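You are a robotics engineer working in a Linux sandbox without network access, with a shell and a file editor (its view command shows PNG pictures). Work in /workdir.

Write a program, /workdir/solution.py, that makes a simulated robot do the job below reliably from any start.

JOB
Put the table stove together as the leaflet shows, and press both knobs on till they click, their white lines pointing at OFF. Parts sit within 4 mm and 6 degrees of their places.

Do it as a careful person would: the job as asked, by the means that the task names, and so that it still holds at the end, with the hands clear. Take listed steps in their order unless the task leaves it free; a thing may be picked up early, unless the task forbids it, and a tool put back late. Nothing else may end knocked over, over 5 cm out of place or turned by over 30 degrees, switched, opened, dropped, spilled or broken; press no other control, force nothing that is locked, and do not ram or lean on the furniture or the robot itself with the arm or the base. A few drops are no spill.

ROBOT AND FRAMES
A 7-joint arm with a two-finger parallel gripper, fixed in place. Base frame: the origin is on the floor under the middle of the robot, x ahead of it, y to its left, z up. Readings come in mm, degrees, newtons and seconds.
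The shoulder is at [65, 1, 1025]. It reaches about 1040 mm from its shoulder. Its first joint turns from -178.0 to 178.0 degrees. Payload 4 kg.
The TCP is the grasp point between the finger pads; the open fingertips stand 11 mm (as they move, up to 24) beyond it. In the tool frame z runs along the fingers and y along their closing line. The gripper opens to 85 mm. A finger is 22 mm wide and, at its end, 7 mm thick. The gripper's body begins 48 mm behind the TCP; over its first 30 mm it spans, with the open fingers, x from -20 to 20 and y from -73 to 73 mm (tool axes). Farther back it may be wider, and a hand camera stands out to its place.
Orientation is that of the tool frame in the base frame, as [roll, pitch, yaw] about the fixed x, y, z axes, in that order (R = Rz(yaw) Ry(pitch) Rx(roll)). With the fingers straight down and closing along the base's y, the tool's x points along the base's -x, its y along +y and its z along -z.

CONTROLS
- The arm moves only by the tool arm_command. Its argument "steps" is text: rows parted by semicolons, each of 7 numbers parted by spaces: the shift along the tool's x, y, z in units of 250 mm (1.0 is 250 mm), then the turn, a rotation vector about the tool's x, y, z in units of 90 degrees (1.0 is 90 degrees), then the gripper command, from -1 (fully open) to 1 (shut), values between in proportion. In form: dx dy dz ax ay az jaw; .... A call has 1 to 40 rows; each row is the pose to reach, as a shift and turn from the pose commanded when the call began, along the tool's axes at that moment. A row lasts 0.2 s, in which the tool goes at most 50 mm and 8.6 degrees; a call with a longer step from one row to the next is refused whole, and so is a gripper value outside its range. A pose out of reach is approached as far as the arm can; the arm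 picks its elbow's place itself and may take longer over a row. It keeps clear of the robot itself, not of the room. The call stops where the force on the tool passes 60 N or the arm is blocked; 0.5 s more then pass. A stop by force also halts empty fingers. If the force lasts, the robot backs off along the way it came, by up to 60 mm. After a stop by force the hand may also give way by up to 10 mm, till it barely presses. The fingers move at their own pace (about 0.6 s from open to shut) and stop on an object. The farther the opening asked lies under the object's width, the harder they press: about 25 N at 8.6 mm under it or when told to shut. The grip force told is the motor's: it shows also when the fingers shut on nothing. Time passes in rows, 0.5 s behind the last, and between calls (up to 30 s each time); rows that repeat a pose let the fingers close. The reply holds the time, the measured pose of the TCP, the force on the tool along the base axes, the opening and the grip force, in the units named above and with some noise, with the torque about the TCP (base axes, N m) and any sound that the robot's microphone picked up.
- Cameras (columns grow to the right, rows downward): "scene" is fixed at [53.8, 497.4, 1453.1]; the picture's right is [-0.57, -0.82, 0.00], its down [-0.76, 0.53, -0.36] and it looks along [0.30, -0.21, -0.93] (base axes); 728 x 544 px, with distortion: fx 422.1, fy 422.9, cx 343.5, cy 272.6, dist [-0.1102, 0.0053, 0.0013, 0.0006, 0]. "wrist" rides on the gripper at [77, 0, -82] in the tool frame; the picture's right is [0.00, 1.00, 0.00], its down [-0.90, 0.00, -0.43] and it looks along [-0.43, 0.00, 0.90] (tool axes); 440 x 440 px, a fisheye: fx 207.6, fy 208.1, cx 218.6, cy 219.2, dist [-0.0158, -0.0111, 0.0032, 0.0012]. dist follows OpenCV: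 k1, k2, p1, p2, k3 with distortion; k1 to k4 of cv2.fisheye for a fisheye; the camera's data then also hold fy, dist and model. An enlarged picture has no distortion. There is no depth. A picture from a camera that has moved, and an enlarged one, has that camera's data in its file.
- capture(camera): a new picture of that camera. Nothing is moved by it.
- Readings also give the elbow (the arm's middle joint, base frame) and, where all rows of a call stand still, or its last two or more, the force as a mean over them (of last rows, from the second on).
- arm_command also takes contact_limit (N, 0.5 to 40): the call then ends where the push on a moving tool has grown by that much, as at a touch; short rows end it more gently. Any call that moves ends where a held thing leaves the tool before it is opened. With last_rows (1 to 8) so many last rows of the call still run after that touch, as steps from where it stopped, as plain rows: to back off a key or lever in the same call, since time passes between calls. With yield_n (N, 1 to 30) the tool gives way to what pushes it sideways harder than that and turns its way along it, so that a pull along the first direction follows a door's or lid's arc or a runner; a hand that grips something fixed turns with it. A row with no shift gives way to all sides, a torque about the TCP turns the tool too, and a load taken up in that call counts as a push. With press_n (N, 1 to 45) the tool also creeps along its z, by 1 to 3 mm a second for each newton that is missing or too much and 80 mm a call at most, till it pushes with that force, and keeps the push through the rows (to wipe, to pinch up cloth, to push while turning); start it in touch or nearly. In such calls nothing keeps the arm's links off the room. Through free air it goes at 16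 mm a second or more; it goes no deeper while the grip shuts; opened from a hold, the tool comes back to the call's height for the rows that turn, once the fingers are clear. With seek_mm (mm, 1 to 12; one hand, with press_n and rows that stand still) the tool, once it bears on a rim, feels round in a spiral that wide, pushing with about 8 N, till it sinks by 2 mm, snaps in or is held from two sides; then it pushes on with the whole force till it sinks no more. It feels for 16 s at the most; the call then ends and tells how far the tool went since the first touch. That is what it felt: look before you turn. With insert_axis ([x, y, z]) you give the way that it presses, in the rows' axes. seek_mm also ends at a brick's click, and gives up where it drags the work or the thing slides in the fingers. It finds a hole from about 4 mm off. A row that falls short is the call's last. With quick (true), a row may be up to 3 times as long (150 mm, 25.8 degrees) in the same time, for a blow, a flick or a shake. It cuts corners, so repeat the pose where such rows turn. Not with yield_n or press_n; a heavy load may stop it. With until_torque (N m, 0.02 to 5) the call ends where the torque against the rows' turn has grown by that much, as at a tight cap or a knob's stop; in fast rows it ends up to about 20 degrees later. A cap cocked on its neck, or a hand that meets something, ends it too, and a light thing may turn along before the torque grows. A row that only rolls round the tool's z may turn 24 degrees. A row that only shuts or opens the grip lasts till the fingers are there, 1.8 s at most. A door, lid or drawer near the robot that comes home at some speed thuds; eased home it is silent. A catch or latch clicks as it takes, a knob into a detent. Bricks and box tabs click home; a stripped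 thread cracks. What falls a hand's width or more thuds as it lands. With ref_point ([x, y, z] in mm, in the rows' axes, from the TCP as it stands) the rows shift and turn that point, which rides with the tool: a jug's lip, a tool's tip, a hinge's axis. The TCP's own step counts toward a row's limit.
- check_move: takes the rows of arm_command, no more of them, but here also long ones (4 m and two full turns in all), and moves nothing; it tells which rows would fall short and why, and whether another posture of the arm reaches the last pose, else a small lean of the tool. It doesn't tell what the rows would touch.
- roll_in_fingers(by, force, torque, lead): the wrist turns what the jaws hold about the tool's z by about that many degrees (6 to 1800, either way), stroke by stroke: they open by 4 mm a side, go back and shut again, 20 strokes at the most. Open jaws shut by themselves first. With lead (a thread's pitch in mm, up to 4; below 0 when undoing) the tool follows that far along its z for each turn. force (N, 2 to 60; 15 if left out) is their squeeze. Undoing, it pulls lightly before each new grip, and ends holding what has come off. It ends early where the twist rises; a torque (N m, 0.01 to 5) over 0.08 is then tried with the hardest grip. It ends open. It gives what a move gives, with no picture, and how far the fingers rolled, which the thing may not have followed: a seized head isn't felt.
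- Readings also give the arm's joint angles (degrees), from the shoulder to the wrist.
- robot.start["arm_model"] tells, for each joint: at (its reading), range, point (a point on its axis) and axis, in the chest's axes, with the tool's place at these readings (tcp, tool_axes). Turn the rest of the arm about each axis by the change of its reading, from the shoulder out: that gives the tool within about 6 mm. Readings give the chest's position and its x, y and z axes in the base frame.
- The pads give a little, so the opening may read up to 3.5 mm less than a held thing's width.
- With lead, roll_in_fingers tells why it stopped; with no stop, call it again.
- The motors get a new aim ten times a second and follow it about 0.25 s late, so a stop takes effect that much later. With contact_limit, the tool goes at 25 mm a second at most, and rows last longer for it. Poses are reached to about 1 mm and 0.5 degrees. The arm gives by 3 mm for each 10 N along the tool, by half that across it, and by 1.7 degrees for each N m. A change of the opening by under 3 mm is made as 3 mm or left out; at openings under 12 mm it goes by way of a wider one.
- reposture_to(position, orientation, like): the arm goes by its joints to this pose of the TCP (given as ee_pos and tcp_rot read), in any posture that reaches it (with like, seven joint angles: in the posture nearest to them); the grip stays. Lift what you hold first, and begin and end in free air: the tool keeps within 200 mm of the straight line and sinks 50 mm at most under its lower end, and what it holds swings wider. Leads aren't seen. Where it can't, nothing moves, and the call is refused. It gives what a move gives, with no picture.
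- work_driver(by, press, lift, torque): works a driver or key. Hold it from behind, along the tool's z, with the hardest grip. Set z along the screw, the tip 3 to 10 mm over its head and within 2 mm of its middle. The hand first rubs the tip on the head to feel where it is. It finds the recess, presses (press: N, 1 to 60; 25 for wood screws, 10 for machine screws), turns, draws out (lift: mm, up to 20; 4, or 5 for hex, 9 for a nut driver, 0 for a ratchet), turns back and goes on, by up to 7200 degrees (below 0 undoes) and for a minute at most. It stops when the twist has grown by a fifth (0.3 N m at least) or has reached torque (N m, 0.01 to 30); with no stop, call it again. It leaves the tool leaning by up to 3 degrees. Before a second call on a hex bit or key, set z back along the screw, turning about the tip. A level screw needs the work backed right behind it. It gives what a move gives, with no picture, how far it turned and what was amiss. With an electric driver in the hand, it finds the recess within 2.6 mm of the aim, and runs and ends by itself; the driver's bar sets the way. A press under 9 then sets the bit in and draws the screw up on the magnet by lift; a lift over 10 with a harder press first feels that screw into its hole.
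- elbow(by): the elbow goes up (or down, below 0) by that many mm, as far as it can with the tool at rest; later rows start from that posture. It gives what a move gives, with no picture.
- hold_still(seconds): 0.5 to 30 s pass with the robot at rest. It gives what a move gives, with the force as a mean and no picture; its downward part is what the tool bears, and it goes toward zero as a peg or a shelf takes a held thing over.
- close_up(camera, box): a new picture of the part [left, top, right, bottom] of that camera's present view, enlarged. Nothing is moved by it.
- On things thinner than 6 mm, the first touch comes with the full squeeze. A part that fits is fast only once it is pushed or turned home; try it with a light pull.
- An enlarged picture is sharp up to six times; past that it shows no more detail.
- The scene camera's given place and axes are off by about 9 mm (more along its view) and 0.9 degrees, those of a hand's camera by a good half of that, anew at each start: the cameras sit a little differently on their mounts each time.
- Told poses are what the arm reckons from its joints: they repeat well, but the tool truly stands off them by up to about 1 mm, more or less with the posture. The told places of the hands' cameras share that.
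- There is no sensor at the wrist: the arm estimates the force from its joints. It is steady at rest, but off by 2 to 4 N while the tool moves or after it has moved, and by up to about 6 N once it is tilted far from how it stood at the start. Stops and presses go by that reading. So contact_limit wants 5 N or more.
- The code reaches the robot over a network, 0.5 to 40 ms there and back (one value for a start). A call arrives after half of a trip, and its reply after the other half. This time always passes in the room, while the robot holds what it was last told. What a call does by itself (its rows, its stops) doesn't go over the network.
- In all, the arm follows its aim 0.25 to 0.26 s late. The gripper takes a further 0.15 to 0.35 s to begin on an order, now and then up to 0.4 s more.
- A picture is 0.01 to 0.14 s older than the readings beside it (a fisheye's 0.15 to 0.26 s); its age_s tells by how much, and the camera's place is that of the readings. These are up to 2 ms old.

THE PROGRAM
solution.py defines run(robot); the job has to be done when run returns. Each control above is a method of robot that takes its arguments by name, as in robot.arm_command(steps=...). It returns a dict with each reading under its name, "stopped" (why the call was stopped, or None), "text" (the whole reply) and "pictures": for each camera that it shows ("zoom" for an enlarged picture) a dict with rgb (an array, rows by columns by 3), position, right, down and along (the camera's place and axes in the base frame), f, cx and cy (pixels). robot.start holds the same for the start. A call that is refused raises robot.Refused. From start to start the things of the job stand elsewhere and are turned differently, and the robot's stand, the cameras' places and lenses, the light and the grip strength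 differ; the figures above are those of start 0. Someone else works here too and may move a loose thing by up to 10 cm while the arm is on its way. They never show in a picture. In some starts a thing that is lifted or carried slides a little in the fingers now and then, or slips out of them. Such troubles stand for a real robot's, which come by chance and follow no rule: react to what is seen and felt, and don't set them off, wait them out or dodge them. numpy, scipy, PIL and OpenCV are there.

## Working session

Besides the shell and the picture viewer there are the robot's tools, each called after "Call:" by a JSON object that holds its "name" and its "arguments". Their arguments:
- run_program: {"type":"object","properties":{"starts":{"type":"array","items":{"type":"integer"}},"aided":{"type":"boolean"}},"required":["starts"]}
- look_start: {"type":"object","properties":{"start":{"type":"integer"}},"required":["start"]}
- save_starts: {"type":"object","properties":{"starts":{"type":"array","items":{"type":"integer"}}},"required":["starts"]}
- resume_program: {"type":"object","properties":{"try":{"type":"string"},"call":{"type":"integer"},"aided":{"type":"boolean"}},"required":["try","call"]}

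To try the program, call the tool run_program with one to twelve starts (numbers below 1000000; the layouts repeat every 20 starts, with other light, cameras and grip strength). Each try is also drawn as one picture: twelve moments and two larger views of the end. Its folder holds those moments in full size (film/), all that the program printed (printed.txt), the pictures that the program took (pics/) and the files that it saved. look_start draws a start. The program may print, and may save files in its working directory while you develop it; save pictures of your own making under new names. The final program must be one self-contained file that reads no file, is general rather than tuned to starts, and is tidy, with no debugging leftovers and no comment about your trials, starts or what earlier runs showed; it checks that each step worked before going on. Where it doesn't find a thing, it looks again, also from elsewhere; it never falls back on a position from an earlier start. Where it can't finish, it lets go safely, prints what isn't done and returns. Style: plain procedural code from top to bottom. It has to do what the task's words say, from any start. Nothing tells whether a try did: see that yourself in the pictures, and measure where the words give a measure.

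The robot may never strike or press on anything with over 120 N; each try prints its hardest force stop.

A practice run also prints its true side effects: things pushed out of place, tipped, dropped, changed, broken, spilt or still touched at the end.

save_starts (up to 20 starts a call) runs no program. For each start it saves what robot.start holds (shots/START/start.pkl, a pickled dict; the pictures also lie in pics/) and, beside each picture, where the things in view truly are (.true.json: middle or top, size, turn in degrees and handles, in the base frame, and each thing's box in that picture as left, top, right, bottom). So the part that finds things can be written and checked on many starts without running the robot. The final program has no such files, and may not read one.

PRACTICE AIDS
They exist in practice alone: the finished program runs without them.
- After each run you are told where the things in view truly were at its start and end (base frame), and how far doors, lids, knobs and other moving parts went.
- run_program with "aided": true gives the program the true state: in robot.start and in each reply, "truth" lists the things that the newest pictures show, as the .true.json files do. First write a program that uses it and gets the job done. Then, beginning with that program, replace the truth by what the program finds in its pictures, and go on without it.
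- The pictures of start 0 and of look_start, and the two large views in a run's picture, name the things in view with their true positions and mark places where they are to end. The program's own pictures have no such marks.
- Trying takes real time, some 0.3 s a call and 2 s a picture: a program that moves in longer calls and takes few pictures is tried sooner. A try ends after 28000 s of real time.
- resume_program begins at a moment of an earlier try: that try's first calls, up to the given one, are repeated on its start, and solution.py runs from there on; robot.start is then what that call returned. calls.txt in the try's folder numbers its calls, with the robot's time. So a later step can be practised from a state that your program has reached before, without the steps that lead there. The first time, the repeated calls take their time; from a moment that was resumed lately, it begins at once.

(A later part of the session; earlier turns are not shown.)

```bash
cd /workdir && cat src/c_vision.py
```

```text
# ---------------------------------------------------------------- cameras

def project(cam, points):
    """The pixels at which a camera shows some points."""
    d = points - cam["position"]
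    x, y, z = d @ cam["right"], d @ cam["down"], d @ cam["along"]
    if cam.get("model") == "fisheye":
        r = np.hypot(x, y) + 1e-9
        t = np.arctan2(r, z)
        scale = t * np.polyval([*cam["dist"][::-1], 1], t * t) / r
    else:
        scale = 1 / np.maximum(z, 1e-3)
        if cam.get("model") == "radial":
            r2 = (x * x + y * y) * scale ** 2
            scale = scale * np.where(r2 < 2.5, 1 + cam["dist"][0] * r2 + cam["dist"][1] * r2 * r2, 1e3)
    return np.stack([cam["cx"] + cam["f"] * x * scale, cam["cy"] + cam.get("fy", cam["f"]) * y * scale], -1)


def mounted(told, mount):
    """A hand camera's data, corrected by the shift and turn of its mount."""
    axes = np.column_stack([told["right"], told["down"], told["along"]])
    right, down, along = (axes @ turn(mount[3:])).T
    return {**told, "position": told["position"] + axes @ mount[:3], "right": right, "down": down, "along": along}


def hand_view(picture):
    """A picture of the hand camera, with the pose of the hand that took it."""
    axes = np.column_stack([picture["right"], picture["down"], picture["along"]]) @ state["camera axes"].T
    hand = picture["position"] - axes @ state["camera at"]
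    return {**mounted(picture, state["mount"]), "told": picture, "hand": (hand, axes), "gap": state["gap"],
            "slopes": {}}


def sample(image, uv):
    uv = np.clip(uv, -9, 9000).astype(np.float32)
    flat = uv.reshape(len(uv), -1, 2)
    return cv2.remap(image, flat[..., 0], flat[..., 1], cv2.INTER_LINEAR).reshape(uv.shape[:-1] + image.shape[2:])


def slopes(view, channel, blur):
    """Gradient of one colour channel, or of any that is steepest, scaled so that a step of 10 percent gives about 1."""
    if (channel, blur) in view["slopes"]:
        return view["slopes"][channel, blur]
    if channel == "any":
        each = np.array([slopes(view, one, blur) for one in ("red", "pale", "brass")])
        slope = np.take_along_axis(each, (each ** 2).sum(3, keepdims=True).argmax(0)[None], 0)[0]
    else:
        r, g, b = cv2.GaussianBlur(view["rgb"].astype(np.float32), (0, 0), 0.6).transpose(2, 0, 1) + 25
        image = {"red": np.log(r), "pale": np.log(g + b), "brass": np.log(g / b)}[channel]
        image = cv2.GaussianBlur(image, (0, 0), blur) * 25 * float(np.hypot(blur, 1.1))
        slope = np.dstack(np.gradient(image)[::-1])
    view["slopes"][channel, blur] = slope
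    return slope


def behind_hand(view, points):
    """Which points the fingers or the gripper hide from the hand camera."""
    p, R = view["hand"]
    eye, points = (view["position"] - p) @ R, (points - p) @ R
    tip, half = tip_length(view["gap"]), view["gap"] / 2
    z = np.linspace(-60, tip + 0.5, 40)
    share = (z - eye[2]) / np.maximum(points[:, 2:] - eye[2], 1)
    x, y = (abs(eye[k] + share * (points[:, k:k + 1] - eye[k])) for k in (0, 1))
    finger = (x < 12.5) & (y > half - 1) & (y < half + 9 + 0.5 * (tip - z))
    linkage = (z < tip - 38) & (x < 20) & (y > half * (z + 42) / 30 - 4) & (y < half + 36)
    return ((finger | linkage) & (share < 1.03)).any(1)


def behind_stove(view, points):
    """Which points the stove's body hides."""
    p, R = state["stove"]
    eye, points = (view["position"] - p) @ R, (points - p) @ R
    crossing = eye + (points - eye) * eye[2] / np.maximum(eye[2] - points[:, 2:], 1)
    return (points[:, 2] < -10) & (abs(crossing[:, :2]) < STOVE_HALF + 1).all(1)


# ---------------------------------------------------------------- matching a shape to a picture

def edges_from_above(view, model, pose):
    """The edge points of a standing shape: their places on the thing, their normals in the picture and their signs."""
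    p, R = pose
    places, normals = model["places"], model["normals"]
    sight = (view["position"] - p) @ R - places[:, 0]
    skew = (normals * sight).sum(1) / np.maximum(sight[:, 2], 1)
    pick = ((places * normals[:, None]).sum(2) - places[..., 2] * skew[:, None]).argmax(1)
    local = places[np.arange(len(pick)), pick]
    along = project(view, p + (local + np.cross(UP, normals)) @ R.T) - project(view, p + local @ R.T)
    return local, along[:, ::-1] * [-1, 1], model["signs"]


def silhouette(view, model, pose):
    """The same for a solid in any pose, from the hulls of its pieces in the picture."""
    pixels = [project(view, pose[0] + piece @ pose[1].T).astype(np.float32) for piece in model["pieces"]]
    orders = [cv2.convexHull(uv, returnPoints=False)[:, 0] for uv in pixels]
    rows = []
    for piece, uv, order, other in zip(model["pieces"], pixels, orders, (1, 0)):
        loop = np.hstack([piece, uv])[np.r_[order, order[0]]]
        along = np.diff(loop[:, 3:], axis=0)
        arc = np.r_[0, np.cumsum(np.linalg.norm(along, axis=1))]
        marks = (np.arange(40) + 0.5) / 40 * arc[-1]
        points = np.column_stack([np.interp(marks, arc, column) for column in loop.T])
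        clear = [cv2.pointPolygonTest(pixels[other][orders[other]], tuple(q), False) < 0 for q in points[:, 3:]]
        rows.append(np.hstack([points[:, :3], along[np.searchsorted(arc, marks) - 1, ::-1] * [1, -1]])[clear])
    rows = np.vstack(rows)
    return rows[:, :3], rows[:, 3:], np.zeros(len(rows))


def outline(view, model, pose):
    """The model's edge points in sight: their places on the thing, normals in the picture, signs, pixels per mm."""
    local, across, signs = (silhouette if "pieces" in model else edges_from_above)(view, model, pose)
    across = across / (np.linalg.norm(across, axis=1)[:, None] + 1e-9)
    points = pose[0] + local @ pose[1].T
    uv = project(view, points)
    seen = (uv > 3).all(1) & (uv < np.array(view["rgb"].shape[1::-1]) - 4).all(1)
    seen &= ~behind_hand(view, points) & ~behind_stove(view, points)
    return local[seen], across[seen], signs[seen], view["f"] / np.linalg.norm(pose[0] - view["position"])


def agreement(slope, across, signs):
    """From about 0 to 1: how well gradients bear out an edge with this normal and sign."""
    normal = slope[..., 0] * across[..., 0] + slope[..., 1] * across[..., 1]
    tangent = abs(slope[..., 0] * across[..., 1] - slope[..., 1] * across[..., 0])
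    strength = np.where(signs == 0, abs(normal), normal * signs)
    return np.maximum(strength - tangent, -0.3 * abs(normal)) / (abs(normal) + tangent + 0.7)


def scan(view, model, pose, shifts, step):
    """The model's score at a pose shifted by each of `shifts`, which lie `step` mm apart."""
    local, across, signs, scale = outline(view, model, pose)
    if len(local) < 0.3 * len(model["signs"]):
        return np.zeros(len(shifts))
    blur = max(0.75, round(2 * step * scale) / 4)
    uv = project(view, pose[0] + shifts[:, None] + local @ pose[1].T)
    score = agreement(sample(slopes(view, model["channel"], blur), uv), across, signs).sum(1)
    return score / max(len(local), 0.6 * len(model["signs"]))


def score_of(view, model, pose, step):
    return scan(view, model, pose, np.zeros((1, 3)), step)[0]


def grid(reach, step):
    x, y = np.meshgrid(*[np.arange(-reach, reach + step / 2, step)] * 2)
    return np.column_stack([x.ravel(), y.ravel(), np.zeros(x.size)])


def best_of(view, model, poses, shifts, step):
    """The best of some poses, each shifted in every given way."""
    scores = np.array([scan(view, model, pose, shifts, step) for pose in poses])
    scores -= 0.002 * np.linalg.norm(shifts, axis=1)
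    i, j = np.unravel_index(scores.argmax(), scores.shape)
    return poses[i][0] + shifts[j], poses[i][1]


def search(view, model, pose, reach, step=1.0, depths=(0,), turns=(0,)):
    """The best pose within `reach` mm to the sides, at some depths along the line of sight and some turns."""
    sight = (pose[0] - view["position"]) / np.linalg.norm(pose[0] - view["position"])
    poses = [(pose[0] + depth * sight, pose[1] @ spin(a)) for depth in depths for a in turns]
    return best_of(view, model, poses, grid(reach, step), step)


def fit_aslant(view, model, pose, step):
    """Improve a rough pose in its tilt, its place and its distance from the camera."""
    for _ in range(2):
        tilted = [(pose[0], turn(tilt) @ pose[1]) for tilt in grid(3 * step, 1.5 * step)]
        pose = best_of(view, model, tilted, grid(2 * step, step), step)
        pose = search(view, model, pose, 2 * step, step, step * np.arange(-6, 7, 2))
    return pose


def match(view, model, pose, reach):
    """Find each edge point in the picture within `reach` mm: its place on the thing, pixel, normal, and if found."""
    local, across, signs, scale = outline(view, model, pose)
    if len(local) == 0:
        return local, across, across, signs > 0, scale
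    reach = max(reach * scale, 1.5)
    offsets = np.arange(-reach - 1, reach + 1.01, 0.25)
    uv = project(view, pose[0] + local @ pose[1].T)
    slope = sample(slopes(view, model["channel"], 1.0), uv[:, None] + offsets[:, None] * across[:, None])
    normal = (slope * across[:, None]).sum(2)
    strength = cv2.blur(np.where(signs[:, None] == 0, abs(normal), normal * signs[:, None]), (3, 1))
    peak = (strength > np.roll(strength, 1, 1)) & (strength >= np.roll(strength, -1, 1)) & (abs(offsets) <= reach)
    merit = peak * agreement(slope, across[:, None], signs[:, None]) * (1 - 0.4 * (offsets / reach) ** 2)
    best = merit.argmax(1)
    return local, uv + offsets[best, None] * across, across, merit.max(1) > 0.2, scale


def misfit(cam, pose, local, uv, across, scale):
    """How far, in mm, edge points at this pose lie from the edges found for them."""
    return ((project(cam, pose[0] + local @ pose[1].T) - uv) * across).sum(1) / scale


def refine(view, model, pose, slack, frame=np.eye(3)):
    """Fit a pose to the edges, shifting and turning it along the axes of `frame` by about `slack` (mm and degrees).
    Returns the pose and the share of the edge points that were found in place."""
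    def posed(x):
        d = x * np.array(slack)
        return pose[0] + frame @ d[:3], turn(frame @ d[3:]) @ pose[1]

    x = np.zeros(6)
    for reach in (2.0, 1.2, 0.7):
        local, uv, across, found, scale = match(view, model, posed(x), reach)
        if found.sum() < 8:
            return pose, 0.0
        data = local[found], uv[found], across[found], scale
        x = least_squares(lambda x: np.r_[misfit(view, posed(x), *data), 0.5 * x], x, loss="soft_l1", f_scale=0.2).x
    found = match(view, model, posed(x), 0.6)[3]
    return posed(x), found.sum() / max(len(found), 0.3 * len(model["signs"]))


def evenly_dark(view, pose):
    """Whether the cap's top is black all over, which tells it from holes and shadows."""
    ring = np.array([unit(a) for a in range(0, 360, 20)])
    top, around = (sample(view["rgb"], project(view, pose[0] + points @ pose[1].T))[:, 0]
                   for points in (np.vstack([ring * r + UP * 18 for r in (3, 7, 11)]), ring * 19 + UP * 12))
    low, middle, high = np.percentile(top, (10, 50, 90))
    return high < max(3 * low, 60) and middle < 0.75 * np.median(around)


def fit_standing(view, kind, pose, reach, turns=None, free=True):
    """Find a thing within `reach` mm of a pose; unless it is `free`, it stands upright at that height.
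    Returns its pose and the share of its edges found."""
    turns = TURNS.get(kind, (0,)) if turns is None else turns
    if kind in FROM_AFAR and reach > 10:
        pose, reach = search(view, FROM_AFAR[kind], pose, reach, 1.5), 2.1
    pose = search(view, SHAPES[kind], pose, reach, 0.7, (-3, 0, 3) if free else (0,), turns)
    slack = (4, 4, 2, 2.5, 2.5) if free else (4, 4, 0.1, 0, 0)
    pose, quality = refine(view, SHAPES[kind], pose, (*slack, 3 * (kind in TURNS)))
    if kind == "cap" and not (evenly_dark(view, pose) and tilt_of(pose[1]) < 6):
        quality = 0.0
    return pose, quality


def fit_in_hand(view, kind, pose):
    """Fit a held part, which has most likely stayed as it was but may have slid or swung between the pads."""
    (p, R), (hand, axes), model = pose, view["hand"], SHAPES[kind]
    sight = (p - view["position"]) / np.linalg.norm(p - view["position"])
    frame = np.column_stack([np.cross(axes[:, 1], sight), axes[:, 1], sight])
    pads = hand + axes[:, 2] * (tip_length(view["gap"]) - 6)
    swing, yaw = (0 if kind == "cap" else 12), (3 if kind in TURNS else 0)

    def guess(angle, depth, reach):
        shifts, swung = grid(reach, 0.7), turn(axes[:, 1] * angle)
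        poses = [(pads + swung @ (p - pads) + sight * depth, swung @ R @ spin(a)) for a in {-yaw, 0, yaw}]
        return best_of(view, model, poses, shifts[abs(shifts[:, 1]) < 2.2] @ frame.T, 0.7)

    def merit(pose):
        change = np.linalg.norm(pose[0] - p) + np.degrees(np.linalg.norm(pose[1][:, 2] - R[:, 2]))
        return score_of(view, model, pose, 0.3) - 0.007 * change

    same = refine(view, model, guess(0, 0, 2.1), (2, 2, 0.1, 0.1, 0.1, yaw), frame)
    guesses = sorted((guess(a, depth, 7) for a in range(-swing, swing + 1, 3) for depth in range(-6, 7, 3)), key=merit)
    fits = [refine(view, model, pose, (3, 2, 3, 1, 1 + swing / 4, yaw), frame) for pose in guesses[-4:] + [same[0]]]
    return max([same] + fits, key=lambda fit: merit(fit[0]))
```

```bash
cd /workdir && cat src/d_look.py src/f_fallen.py
```

```text
# ---------------------------------------------------------------- looking

def look(robot, at=None, radius=0.0):
    """A picture of the hand camera: the whole of it, or an enlargement of a ball round a point."""
    if at is not None:
        axes = state["R"] @ state["camera axes"]
        lens = mounted({**state["lens"], "position": state["p"] + state["R"] @ state["camera at"],
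                        **dict(zip(("right", "down", "along"), axes.T))}, state["mount"])
        sides = np.cross(at - lens["position"], axes.T[:2])
        sides *= radius / np.linalg.norm(sides, axis=1)[:, None]
        uv = project(lens, at + np.vstack([sides, -sides]))
        middle, half = (uv.min(0) + uv.max(0)) / 2, max(37, np.ptp(uv, axis=0).max() / 2)
        size = np.array(lens["rgb"].shape[1::-1])
        if np.linalg.norm(middle - size / 2) + half < 0.55 * size[0] and half < 0.36 * size[0]:
            box = [int(v) for v in (*np.maximum(middle - half, 0), *np.minimum(middle + half, size))]
            return hand_view(robot.close_up(camera="wrist", box=box)["pictures"]["zoom"])
    return hand_view(robot.capture(camera="wrist")["pictures"]["wrist"])


def look_at(robot, kind, pose, margin):
    radius, height = SIZES[kind]
    return look(robot, pose[0] + pose[1][:, 2] * height / 2, np.hypot(radius, height / 2) + margin)


def viewpoint(at, distance, heading, lean):
    """The hand's pose for its camera to look at a point, leaning as near to `lean` as the arm's reach allows."""
    def pose(lean):
        axes = hand_axes(heading, lean)
        return at - axes @ (distance * state["camera axes"][:, 2] + state["camera at"]), axes

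    return pose(min(range(-10, 50, 5), key=lambda a: abs(a - lean) + out_of_reach(*pose(a))))


def regain_posture(robot, p, axes):
    """Bring the arm back into its plain posture, before the stove or else above a given pose."""
    z = state["stove"][0][2] + 170
    move(robot, np.array([*state["p"][:2], max(state["p"][2], z)]))
    if state["p"][2] < z - 60:
        return
    before_stove = viewpoint(beside_stove(0, -60, 300), 0, state["away"], 10)
    for pose in (before_stove, (np.array([*p[:2], max(p[2], z)]), axes)):
        try:
            move_by_joints(robot, *pose)
            return
        except robot.Refused:
            continue


def travel(robot, p, axes):
    """Take the empty hand to a pose over the top of everything that can stand on the stove. True if it got there."""
    z = state["stove"][0][2] + 120
    for again in (False, True):
        if again or abs(state["joints"][2]) > 55:
            regain_posture(robot, p, axes)
        stopped = state["p"][2] < z - 5 and move(robot, np.array([*state["p"][:2], z]))
        stopped = stopped or move(robot, np.array([*p[:2], max(z, p[2])]), axes)
        if not stopped or out_of_reach(p, axes) > 30:
            break
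    if not stopped and p[2] < z:
        stopped = move(robot, p, axes, step=25)
    rest(robot)
    return not stopped


def face(robot, at, distance, heading, lean):
    travel(robot, *viewpoint(at, distance, heading, lean))


def measure(robot, kind, pose, reach, turns=None, free=True):
    return fit_standing(look_at(robot, kind, pose, reach), kind, pose, reach, turns, free)


# ---------------------------------------------------------------- the stove and the camera's mount

def on_stove(at, z=0.0, yaw=0.0):
    """A pose that is given in the stove's frame."""
    p, R = state["stove"]
    return p + R @ np.array([*at, z]), R @ spin(yaw)


def seat_of(kind, at):
    return on_stove(at, SEATS[kind][0], {"support": 45, "knob": 90}.get(kind, 0))


def over_stove(p):
    return bool((abs((p - state["stove"][0]) @ state["stove"][1])[:2] < STOVE_HALF).all())


def may_lie_at(p):
    """Whether a loose part can be at a point: neither where the leaflet stands, nor where a fitted part belongs."""
    right, away, z = (p - state["stove"][0]) @ spin(state["away"] - 90)
    seated = z > -15 and any(np.linalg.norm((p - on_stove(at)[0])[:2]) < 15 for _, at in STEPS)
    return not seated and away < (STOVE_HALF[1] if abs(right) < STOVE_HALF[0] + 40 else 260)


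def set_stove(p, yaw):
    """Keep the stove's pose, and the direction square to it that leads away from the robot."""
    state["stove"] = p, spin(yaw)
    state["away"] = outward(p) + wrap(yaw + 90 - outward(p), 180)


def table_height():
    return state["stove"][0][2] - STOVE_HEIGHT


def beside_stove(right, away, z):
    """A point that is given from the middle of the stove's top, as the robot faces it."""
    return state["stove"][0] + unit(state["away"] - 90) * right + unit(state["away"]) * away + UP * z


def red_patch(view, z):
    """The largest red patch that a picture shows at this height: its middle, direction, length and width."""
    points = UP * z + grid(1100, 4)
    side = int(np.sqrt(len(points)))
    sight = points - view["position"]
    r, g, b = sample(view["rgb"], project(view, points).reshape(side, side, 2)).reshape(-1, 3).T + 5.0
    red = (r > 1.5 * g) & (g < 1.3 * b) & (sight @ view["along"] > 0.45 * np.linalg.norm(sight, axis=1))
    brush = cv2.getStructuringElement(cv2.MORPH_ELLIPSE, (11, 11))
    mask = cv2.morphologyEx(red.astype(np.uint8).reshape(side, side), cv2.MORPH_OPEN, brush)
    count, labels = cv2.connectedComponents(mask)
    if count < 2:
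        return None
    largest = labels.ravel() == 1 + np.bincount(labels.ravel())[1:].argmax()
    middle, size, angle = cv2.minAreaRect(points[largest, :2].astype(np.float32))
    return np.array([*middle, z]), angle + 90 * (size[1] > size[0]), max(size) + 4, min(size) + 4


def see_stove(robot):
    """From above the stove, take its pose from its red top, and tell its front by the dots round the spindles."""
    view = look(robot)
    patch = red_patch(view, state["stove"][0][2])
    if patch is None:
        return False
    middle, yaw, length, width = patch
    whole = 1.7 < length / width < 2.0 and 0.7 < length / RED_LENGTH < 1.4
    middle = view["position"] + (middle - view["position"]) * (RED_LENGTH / length if whole else 1)
    for way in (yaw, yaw + 180):
        set_stove(middle, way)
        view = look_at(robot, "panel", on_stove(PANEL), 25)
        pose = search(view, SHAPES["panel"], on_stove(PANEL), 25, 1.5, (-16, -8, 0, 8, 16), TURNS["panel"])
        (p, R), quality = refine(view, SHAPES["panel"], pose, (5, 5, 10, 0, 0, 3))
        if whole and quality > 0.7:
            set_stove(p - R @ np.array([*PANEL, 0]), yaw_of(R))
            return True
    return False


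def find_stove(robot):
    """Go where the scene camera, or else the hand camera, shows a large red patch, and make sure of it."""
    for bearing in (None, None, 45, 0, 90, -45):
        if bearing is None:
            view = robot.capture(camera="scene")["pictures"]["scene"]
        else:
            move_by_joints(robot, state["shoulder"] + unit(bearing) * 550 + UP * 50, hand_axes(bearing, 20))
            rest(robot)
            view = look(robot)
        patch = red_patch(view, WORK_HEIGHT)
        if patch is None or patch[2] < 200:
            continue
        set_stove(*patch[:2])
        for right, away in ((0, -15), (0, -15), (70, 15), (-70, -45)):
            pose = viewpoint(np.array([*beside_stove(right, away, 0)[:2], WORK_HEIGHT + 345]), 0, state["away"], 12)
            if out_of_reach(*pose) > 10:
                break
            move_by_joints(robot, *pose)
            rest(robot)
            if see_stove(robot):
                return True
    return False


def check_stove(robot):
    """See by its dots whether the stove has been moved. If so, take its new pose and return True."""
    before = on_stove(PANEL)
    face(robot, before[0], 300, state["away"], 15)
    pose = search(look_at(robot, "panel", before, 100), SHAPES["panel"], before, 100, 2.0, turns=range(-21, 22, 3))
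    face(robot, pose[0], 200, state["away"], 15)
    (p, R), quality = measure(robot, "panel", pose, 5, free=False)
    moved = quality > 0.75 and np.linalg.norm(p - before[0]) + 100 * np.linalg.norm(R - before[1]) > 3
    if moved:
        set_stove(p - R @ np.array([*PANEL, 0]), yaw_of(R))
    return moved


def calibrate(robot):
    """Look at the stove's dots and tubes from all round, and solve for the stove's pose and the camera's mount."""
    guess = np.r_[state["mount"], state["stove"][0], yaw_of(state["stove"][1])]
    sightings = []

    def residuals(x):
        errors = [misfit(mounted(told, x[:6]), (x[6:9], spin(x[9])), *edges) * 6 / np.sqrt(len(edges[0]))
                  for told, edges in sightings]
        return np.concatenate(errors + [(x - guess) / (6, 6, 6, 0.7, 0.7, 0.7, 20, 20, 20, 5)])

    for twist, lean, back, distance in ((0, 25, 60, 230), (0, 45, 0, 260), (0, -5, 150, 200), (-90, 10, 110, 200),
                                        (90, 10, 110, 200), (165, 0, 130, 220)):
        face(robot, beside_stove(0, -back, 0), distance, state["away"] + twist, lean)
        for kind, at in MARKS:
            view = look_at(robot, kind, on_stove(at), 14)
            pose = search(view, SHAPES[kind], on_stove(at), 18, 1.0, range(-18, 19, 6))
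            pose, quality = refine(view, SHAPES[kind], pose, (5, 5, 5, 0, 0, 3 * (kind in TURNS)))
            if quality > 0.75:
                local, uv, across, found, scale = match(view, SHAPES[kind], pose, 0.6)
                sightings.append((view["told"], (local[found] + [*at, 0], uv[found], across[found], scale)))
        solution = least_squares(residuals, guess)
        while np.sum(solution.fun ** 2) > 36 * len(sightings) + 40:
            ends = np.cumsum([0] + [len(edges[0]) for _, edges in sightings])
            sightings.pop(int(np.argmax([np.sum(solution.fun[a:b] ** 2) for a, b in zip(ends, ends[1:])])))
            solution = least_squares(residuals, guess)
        state["mount"] = solution.x[:6]
        set_stove(solution.x[6:9], solution.x[9])
    regain_posture(robot, state["p"], state["R"])
    return len(sightings) >= 9


# ---------------------------------------------------------------- the loose parts
# A loose thing is a dict of its kind, its pose and a score for how sure the sighting is.

def apart(a, b):
    return np.linalg.norm((a["pose"][0] - b["pose"][0])[:2]) > 0.8 * (SIZES[a["kind"]][0] + SIZES[b["kind"]][0])


def in_sight(view, thing, reach):
    """Whether a thing lies within `reach` of the point under the camera, with little of it hidden."""
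    model = FROM_AFAR[thing["kind"]]
    near = np.linalg.norm((thing["pose"][0] - view["position"])[:2]) < reach
    return near and len(outline(view, model, thing["pose"])[0]) > 0.75 * len(model["signs"])


def distinct(things):
    """Of things that overlap, the likeliest. Large ones count for more, since their rings resemble small ones."""
    kept = []
    for thing in sorted(things, key=lambda thing: -thing["score"] - SIZES[thing["kind"]][0] / 300):
        if all(apart(thing, other) for other in kept):
            kept.append(thing)
    return kept


def tiles(view, reach):
    """Points on the table, 50 mm apart, that cover a circle under the camera."""
    below = np.array([*view["position"][:2], table_height()])
    return [below + shift for shift in grid(reach + 25, 50) if np.linalg.norm(shift) <= reach + 45]


def candidates(view, reach, sought):
    """The best place for each kind on each tile of the table in view; for the kind `sought`, of the stove too."""
    found = []
    for tile in tiles(view, reach):
        tries = [(kind, tile) for kind in FROM_AFAR]
        if sought and over_stove(tile):
            tries.append((sought, tile + UP * STOVE_HEIGHT))
        for kind, p in tries:
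            for span, step in ((25, 2.5), (3, 1.0)):
                scores = scan(view, FROM_AFAR[kind], (p, np.eye(3)), grid(span, step), step)
                p = p + grid(span, step)[scores.argmax()]
                if scores.max() < 0.25:
                    break
            if scores.max() > 0.3 and may_lie_at(p):
                found.append({"kind": kind, "pose": (p, np.eye(3)), "score": scores.max()})
    return found


def look_around(robot, sought=None):
    """Bring the list of loose parts up to date with what lies under the camera. Whatever resembles the kind `sought`
    is judged by an enlarged picture."""
    view = look(robot)
    reach = 0.85 * (view["position"][2] - table_height())
    found = candidates(view, reach, sought)
    seen = [thing for thing in distinct(thing for thing in found if thing["score"] > 0.47)
            if thing["kind"] != sought and in_sight(view, thing, reach)]
    for thing in seen:
        if thing["kind"] in ("support", "knob"):
            turns = TURNS[thing["kind"]][::2]
            thing["pose"] = search(view, SHAPES[thing["kind"]], thing["pose"], 2, 2.0, turns=turns)
    for thing in distinct(thing for thing in found if thing["kind"] == sought and in_sight(view, thing, reach))[:3]:
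        pose, quality = measure(robot, sought, thing["pose"], 3, free=False)
        if quality > (0.75 if sought == "cap" else 0.58):
            seen.append({"kind": sought, "pose": pose, "score": 0.3 + quality})
    state["loose"] = distinct(seen + [thing for thing in state["loose"] if not in_sight(view, thing, reach - 15)])


def look_down(robot, at, twist, sought=None):
    face(robot, np.array([*at[:2], table_height() + 310]), 0, state["away"] + twist, 15)
    look_around(robot, sought)


def known(kind):
    """The loose parts of a kind, the likeliest first."""
    return sorted((thing for thing in state["loose"] if thing["kind"] == kind), key=lambda thing: -thing["score"])


def seek_part(robot, kind, count, last):
    """Look until `count` parts of a kind are known: where one fell or was last, then all over and from other sides."""
    spots = [(at - unit(state["away"]) * 50, 0) for at in (state["dropped"].get(kind), last) if at is not None]
    spots += [(beside_stove(right, away, 0), twist) for right, away, twist in SURVEY + SECOND_SURVEY]
    for spot, twist in spots:
        if len(known(kind)) >= count:
            break
        look_down(robot, spot, twist, kind)
        if kind in state["dropped"] and kind in SOLIDS:
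            stand_up(robot, kind, count)
        elif kind in state["dropped"] and len(known(kind)) < count:
            find_leaning(robot, kind)
    return known(kind)[:count]


# ---------------------------------------------------------------- a part that has landed aslant or fallen over

def grounds(view):
    """Points on the table and on the stove's top that cover what lies well under the camera."""
    below = tiles(view, 0.7 * (view["position"][2] - table_height()))
    return below + [tile + UP * STOVE_HEIGHT for tile in below if over_stove(tile)]


def perches(view, kind, ground):
    """The poses in which a tray or a support can lie on something at a point and still turn its top to the camera."""
    slants = [turn(tilt) for tilt in grid(56, 8) if np.linalg.norm(tilt) <= 56]
    poses = [(ground + UP * 0.9 * SIZES[kind][0] * np.hypot(*R[:2, 2]), R) for R in slants]
    poses += [(ground + UP * z, np.eye(3)) for z in (10, 20, 30)]
    return [(p, R) for p, R in poses if (view["position"] - p) @ R[:, 2] > 0.45 * np.linalg.norm(view["position"] - p)]


def find_leaning(robot, kind):
    """Look near where a tray or a support slipped out whether it has landed on something; if so, note it as loose."""
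    view, model, guesses = look(robot), FROM_AFAR[kind], []
    for ground in grounds(view):
        if np.linalg.norm((ground - state["dropped"][kind])[:2]) < 180:
            pose = fit_aslant(view, model, best_of(view, model, perches(view, kind, ground), grid(24, 4), 4), 2.0)
            if may_lie_at(pose[0]):
                guesses.append({"kind": kind, "pose": pose, "score": score_of(view, model, pose, 1.5)})
    for guess in sorted(guesses, key=lambda guess: -guess["score"])[:6]:
        view = look_at(robot, kind, guess["pose"], 10)
        pose, quality = fit_standing(view, kind, fit_aslant(view, model, guess["pose"], 1.0), 3)
        if quality > 0.62:
            state["loose"] = distinct(state["loose"] + [{"kind": kind, "pose": pose, "score": 0.3 + quality}])
            return


def lowest(kind, R):
    """How far a solid with these axes reaches below its middle."""
    return -(np.vstack(SOLIDS[kind]["pieces"]) @ R[2]).min()


def rests(kind, at):
    """The poses in which a fallen part can lie on a point."""
    turned = [spin(yaw) @ turn([0, tilt, 0]) for tilt in SOLIDS[kind]["rests"]
              for yaw in (range(0, 360, 15) if tilt < 180 or kind == "knob" else [0])]
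    return [(at + UP * lowest(kind, R), R) for R in turned]


def fit_lying(views, kind, at):
    """The pose of a part that lies near a point, as the last of some views shows it, and the least share of its
    outline found in any of them."""
    model, shifts = SOLIDS[kind], grid(12, 1.5)
    lying = max(rests(kind, at), key=lambda pose: sum(scan(view, model, pose, shifts, 1.5).max() for view in views))
    fits = []
    for view in views:
        p, R = best_of(view, model, [lying], shifts, 1.5)
        pose = best_of(view, model, [(p, spin(a) @ R) for a in range(-9, 10, 3)], grid(2.1, 0.7), 0.7)
        fits.append(refine(view, model, pose, (3, 3, 1, 4, 4, 6)))
    agreed = np.linalg.norm(fits[0][0][0] - fits[-1][0][0]) < 6
    return fits[-1][0], agreed * min(quality for _, quality in fits)


def stands_at(view, at):
    """Whether a view shows one of the small parts standing upright near a point."""
    return any(fit_standing(view, kind, (at, np.eye(3)), 10, free=False)[1] > 0.8 for kind in SOLIDS)


def find_fallen(robot, kind):
    """The pose of a part that lies fallen over under the camera, made sure of from two sides, or None."""
    view, model, shifts, guesses = look(robot), SOLIDS[kind], grid(25, 2.5), []
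    for ground in grounds(view):
        p, R = best_of(view, model, rests(kind, ground), shifts, 2.5)
        p, R = best_of(view, model, [(p, R)], grid(2, 1), 1)
        if may_lie_at(p):
            score = score_of(view, model, (p, R), 1)
            guesses.append({"kind": kind, "pose": (p - UP * lowest(kind, R), R), "score": score})
    places = [guess["pose"][0] for guess in distinct(guesses)[:5]]
    left = state["dropped"][kind]
    if np.linalg.norm((left - view["position"])[:2]) < 100:
        places.insert(0, np.array([*left[:2], table_height() + STOVE_HEIGHT * over_stove(left)]))
    first_views = [look(robot, at + UP * 15, model["width"] / 2 + 22) for at in places]
    for at, first in zip(places, first_views):
        if fit_lying([first], kind, at)[1] > 0.7:
            sides = [viewpoint(at, 200, state["away"] + twist, 20) for twist in (0, -60, 60)]
            travel(robot, *min(sides, key=lambda side: awkwardness(*side, hand_points(85), posts(), 0)))
            second = look(robot, at + UP * 15, model["width"] / 2 + 22)
            pose, quality = fit_lying([first, second], kind, at)
            if quality > 0.75 and not (stands_at(first, at) and stands_at(second, at)):
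                return pose
    return None


def grip_lying(kind, pose, heading, lean):
    """The hand's pose to hold a lying part by its middle, or as near to it as the ground allows."""
    axes = hand_axes(heading, lean)
    tips = pose[0] + axes[:, 2] * 7
    tips[2] = max(tips[2], pose[0][2] - lowest(kind, pose[1]) + 2 + 11 * abs(np.sin(np.radians(lean))))
    return tips - axes[:, 2] * tip_length(SOLIDS[kind]["width"]), axes


def plan_turn(kind, pose):
    """A grip on a lying part, and a pose between the burners to leave it in, as near to upright as one stroke gets."""
    model, (p, R) = SOLIDS[kind], pose
    obstacles, points = posts(), hand_points(model["width"] + OPENING)
    spots, puts = [beside_stove(0, away, 0) for away in range(-75, 76, 15)], []
    for lean in range(-22, 67, 11):
        grips = [grip_lying(kind, (spot + UP * lowest(kind, R), R), outward(spot), lean) for spot in spots]
        costs = [awkwardness(*grip, points, obstacles, 0) + abs(i - 5) / 2 for i, grip in enumerate(grips)]
        puts.append((min(costs), spots[np.argmin(costs)], grips[np.argmin(costs)][1]))
    plans = []
    for heading in angle_of(R[:, 1]) - 90 + np.arange(0, 360, 15 if R[2, 2] < -0.95 and kind != "knob" else 180):
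        for lean in range(-33, 23, 11):
            grip = grip_lying(kind, pose, heading, lean)
            taking = awkwardness(*grip, points, obstacles, ((p - state["stove"][0]) @ unit(state["away"])) + 60)
            for putting, spot, axes in puts:
                turned = axes @ grip[1].T @ R
                tilt = tilt_of(turned)
                steady = tilt < 0.4 * min(model["rests"]) or min(abs(tilt - other) for other in model["rests"]) < 7
                cost = taking + putting + tilt + (0 if steady else 1000)
                plans.append((cost, grip, (spot + UP * lowest(kind, turned), turned)))
    return min(plans, key=lambda plan: plan[0])[1:]


def turn_up(robot, kind, pose):
    """Lay a fallen part on the stove, turned towards upright. Returns where it was left."""
    state["loose"] = [thing for thing in state["loose"] if apart(thing, {"kind": kind, "pose": pose})]
    width, ((p, axes), goal) = SOLIDS[kind]["width"], plan_turn(kind, pose)
    set_gap(robot, width + OPENING, wait=False)
    if not travel(robot, p + UP * (width + 30), axes):
        return pose[0]
    if not (move(robot, p, axes, step=5, contact_limit=8) or settle(robot, p, axes, 0.6)):
        set_gap(robot, 0)
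        set_held(pose)
        z = posts()[:, 2].max() + width / 2 + 25
        way = [hand_pose_for((np.array([*place[:2], z]), R)) for place, R in (pose, goal)]
        if abs(state["gap"] - width) < 4 and not (move(robot, *way[0], step=25) or move(robot, *way[1], step=25)):
            pose = goal
        if abs(state["gap"] - width) < 4:
            move(robot, state["p"] - UP * (held_pose()[0][2] - pose[0][2] + 3), step=4, contact_limit=6)
        pose, state["held"] = held_pose(), None
        set_gap(robot, width + OPENING)
        robot.hold_still(seconds=2)
    move(robot, state["p"] + UP * (width + 30), step=15)
    set_gap(robot, 85, wait=False)
    return pose[0]


def stand_up(robot, kind, count):
    """If a part lies fallen over under the camera, turn it stroke by stroke until it is seen standing."""
    for _ in range(6):
        pose = None if len(known(kind)) >= count else find_fallen(robot, kind)
        if pose is None:
            break
        state["dropped"][kind] = turn_up(robot, kind, pose)
        look_down(robot, state["dropped"][kind] - unit(state["away"]) * 50, 0, kind)
```

```bash
cd /workdir && cp -r src src_v5 && cat sub.py && cat t3.py && cat dv.py | head -60 && cat src/z_dev.py && cat rep.sh
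```

```text
def sub(p, pairs):
    s=open(p).read()
    for a,b in pairs:
        if isinstance(a,tuple):
            i=s.index(a[0]); j=s.index(a[1],i) if a[1] else len(s); s=s[:i]+b+s[j:]
        else:
            assert s.count(a)==1,(p,a,s.count(a)); s=s.replace(a,b)
    open(p,'w').write(s)
exec(open("dv.py").read().split("if __name__")[0])
ims=[]
run='runs/031_start1'
for n in (152,153,161,169,176,190):
    v=load(run,n); pose=(np.array([156.2,526,740]),np.eye(3))
    pose,q=refine(v,SHAPES['cap'],search(v,SHAPES['cap'],pose,3,0.7),(4,4,0.1,0,0,0))
    ring = np.array([unit(a) for a in range(0, 360, 20)])
    top, around = (sample(v["rgb"], project(v, pose[0] + points @ pose[1].T))[:, 0] for points in (np.vstack([ring * r + UP * 18 for r in (3, 7, 11)]), ring * 19 + UP * 12))
    print(n,q,np.percentile(top,(10,50,90)),np.sort(around),(pose[0]-state['stove'][0])@state['stove'][1])
    ims.append(cv2.resize(draw(v,SHAPES['cap'],pose),(440,440)))
cv2.imwrite('v/m.png',np.vstack([np.hstack(ims[:3]),np.hstack(ims[3:])]))
import pickle,glob,os,sys
exec(''.join(open('/workdir/src/'+f).read() for f in ['a_motion.py','b_shapes.py','c_vision.py','d_look.py','f_fallen.py','e_job.py']))
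np.set_printoptions(precision=2,suppress=True,linewidth=170)
from mont import mont
def load(run,n):
    q=pickle.load(open(f'{run}/v{n:03d}.pkl','rb')); state.update(q['state']); t=q['told']; t['rgb']=cv2.imread(f'{run}/v{n:03d}.jpg')[...,::-1].copy(); return hand_view(t)
def draw(v,model,pose,z=1,im=None):
    if im is None: im=cv2.resize(v['rgb'][...,::-1],None,fx=z,fy=z,interpolation=cv2.INTER_CUBIC)
    local,uv,ac,found,sc=match(v,model,pose,0.6)
    for u,f in zip(project(v,pose[0]+local@pose[1].T),found): cv2.circle(im,tuple(int(round(((a+.5)*z-.5)*16)) for a in u),16,(0,255,0) if f else (0,0,255),-1,cv2.LINE_AA,4)
    return im
if __name__=='__main__':
    fs=[]
    for a in sys.argv[2:]:
        if '_' in a: run='runs/'+a
        else: fs.append(f'{run}/v{int(a):03d}.jpg')
    mont(fs,'v/m.png',int(sys.argv[1]),440)


# ---- dev logging
import builtins, pickle, time, traceback
np.set_printoptions(precision=1, suppress=True, linewidth=200)
_L = open("log.txt", "a"); _D = [0]; _N = [0]; _T = [0.0]; _C = [0]
def _log(*a): builtins.print(" " * _D[0] + f"[{_C[0]} p{_N[0]}]", *a, file=_L, flush=True)
def _f(v):
    if isinstance(v, dict) and "kind" in v: return f"<{v['kind']} {_f(v['pose'])} s{v['score']:.2f}>"
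    if isinstance(v, tuple) and len(v) == 2 and getattr(v[1], "shape", 0) == (3, 3):
        return f"{v[0]}y{angle_of(v[1][:, 0]):.1f}t{np.degrees(np.arccos(np.clip(v[1][2, 2], -1, 1))):.1f}"
    if isinstance(v, (tuple, list)): return "(" + " ".join(_f(x) for x in v) + ")"
    if isinstance(v, (float, np.floating)): return f"{v:.2f}"
    if isinstance(v, str): return v[:160]
    return str(v)
def _wrap(name, show=lambda a, k: _f([x for x in a[1:] if getattr(x, "shape", 0) != (3, 3)]), extra=lambda: "", enter=False):
    fn = globals()[name]
    def w(*a, **k):
        if enter: _log(">", name, show(a, k))
        _D[0] += 1
        try: r = fn(*a, **k)
        finally: _D[0] -= 1
        _log(name, "" if enter else show(a, k), "->", _f(r), extra()); return r
    globals()[name] = w
_hv = hand_view
def hand_view(picture):
    v = _hv(picture); _N[0] += 1
    pickle.dump({"told": {k: x for k, x in picture.items() if k != "rgb"}, "state": {k: x for k, x in state.items() if k != "lens"}}, open(f"v{_N[0]:03d}.pkl", "wb"))
    cv2.imwrite(f"v{_N[0]:03d}.jpg", picture["rgb"][..., ::-1], [cv2.IMWRITE_JPEG_QUALITY, 96])
    return v
_rf = fit_in_hand
def fit_in_hand(*a):
    r = _rf(*a); state["q"] = r[1]; return r
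_send = send
def send(robot, poses, **o):
    r = _send(robot, poses, **o)
    if (r["stopped"] and "contact_limit" not in o) or "heard" in r["text"] or "press_n" in o: _log("STOP" if r["stopped"] else "text", (r["stopped"] or "")[:200], r["text"].partition("heard")[2][:60], state["p"], state["force"], state["gap"])
    if not r['stopped'] and np.linalg.norm(state["p"] - poses[-1][0]) > 6 and not state["clicked"] and 'press_n' not in o: _log('SHORT', poses[-1][0], state['p'], r['joint angles'], r['text'].partition('elbow')[2][25:200].replace(chr(10), ' '))
    builtins.print(_C[0], r['joint angles'], state['p'], file=open('joints.txt', 'a'))
    return r
_none = lambda a, k: ""
_wrap("fit_part", enter=True)
_wrap("see_stove", extra=lambda: _f(state["stove"]))
_wrap("calibrate", extra=lambda: f"{_f(state['stove'])} {np.round(state['mount'], 2).tolist()}")
_wrap("look_around", _none, lambda: " ".join(f"{t['kind']}{t['pose'][0][:2].round().astype(int).tolist()}{t['score']:.2f}" for t in state["loose"]))
_wrap("measure", lambda a, k: _f(a[1:4]))
_wrap("plan_grip", _none)
_wrap("check_hold", _none, lambda: f"{state['held'][0]} tilt {np.degrees(np.cross(UP, held_pose()[1][:, 2]) @ state['R'])} q {state.get('q', 0):.2f} gap {state['gap']}")
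_wrap("move_by_joints", extra=lambda: str(state["joints"]))
_wrap("check_stove", extra=lambda: _f(state["stove"]))
for _n in ("take", "set_in_place", "inspect", "put_back"): _wrap(_n, _none)
_wrap("lower", _none, lambda: f"{held_pose()[0]} F{state['force']}")
_wrap("fit_lying", lambda a, k: _f(a[1:3]), lambda: "")
_wrap("stands_at", _none); _wrap("regain_posture", _none, enter=True); _wrap("find_fallen"); _wrap("turn_up", _none, lambda: str(state["joints"]))
_wrap("plan_turn", _none)
_wrap("find_leaning", extra=lambda: " ".join(_f(t) for t in state["loose"] if t["kind"] in ("tray", "support")))
for _n in ("feel_for_seat", "press_home"): _wrap(_n, _none, lambda: f"{held_pose()[0]} F{state['force']}")
class _R:
    def __init__(s, r): s.r = r; s.start = r.start; s.Refused = r.Refused
    def __getattr__(s, n):
        def f(**k):
            _C[0] += 1; r = getattr(s.r, n)(**k); _T[0] = r.get("t", _T[0]); return r
        return f
_run = run
def run(robot):
    t0 = time.process_time()
    try: _run(_R(robot))
    except Exception: _log(traceback.format_exc()); print(traceback.format_exc()[-600:])
    _log("END", _T[0], "cpu", round(time.process_time() - t0))
#!/bin/bash
# summary of unusual log lines of a batch
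for d in runs/$1_start*; do echo "== $d $(tail -1 $d/log.txt)"; grep -n "STOP\|SHORT\|feel_for\|False\|put_back\|Error\|check_stove\|inspect  -> (False" $d/log.txt | cut -c1-${2:-150}; n=$(grep -c move_by_joints $d/log.txt); [ $n != 1 ] && echo "  repostures $n"; 
python3 - $d <<'P'
import sys,re,numpy as np
L=open(sys.argv[1]+'/log.txt').read().split('\n'); prev=None; w=[]
for l in L:
    if 'plan_grip' in l: prev=None
    m=re.search(r'> fit_part \((.*?) \(',l)
    if m: kind=m.group(1)
    m=re.search(r'(p\d+)\] check_hold  -> True \[(.*?)\] tilt \[(.*?)\] q ([\d.]+)',l)
    if m:
        h=np.array(m.group(2).split(),float); t=np.array(m.group(3).split(),float); q=float(m.group(4))
        if (prev is not None and np.linalg.norm(h-prev)>2) or abs(t).max()>2 or q<0.58: print('  hold',kind,m.group(1),None if prev is None else (h-prev).round(1),t,q)
        prev=h
    m=re.search(r'measure \((.*?) \[(.*?)\]y.*? (\d+)\) -> \(\[(.*?)\]y.*? ([\d.]+)\)',l)
    if m and m.group(3)=='8':
        a,b=[np.array(m.group(k).split(),float) for k in (2,4)]; w.append(np.linalg.norm((b-a)[:2]))
    m=re.search(r'lower  -> ([-\d.]+)',l)
    if m and abs(float(m.group(1)))>2.3: print('  lower',kind,m.group(1))
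print('  offsets',' '.join(f'{x:.1f}' for x in w))
P
done
```

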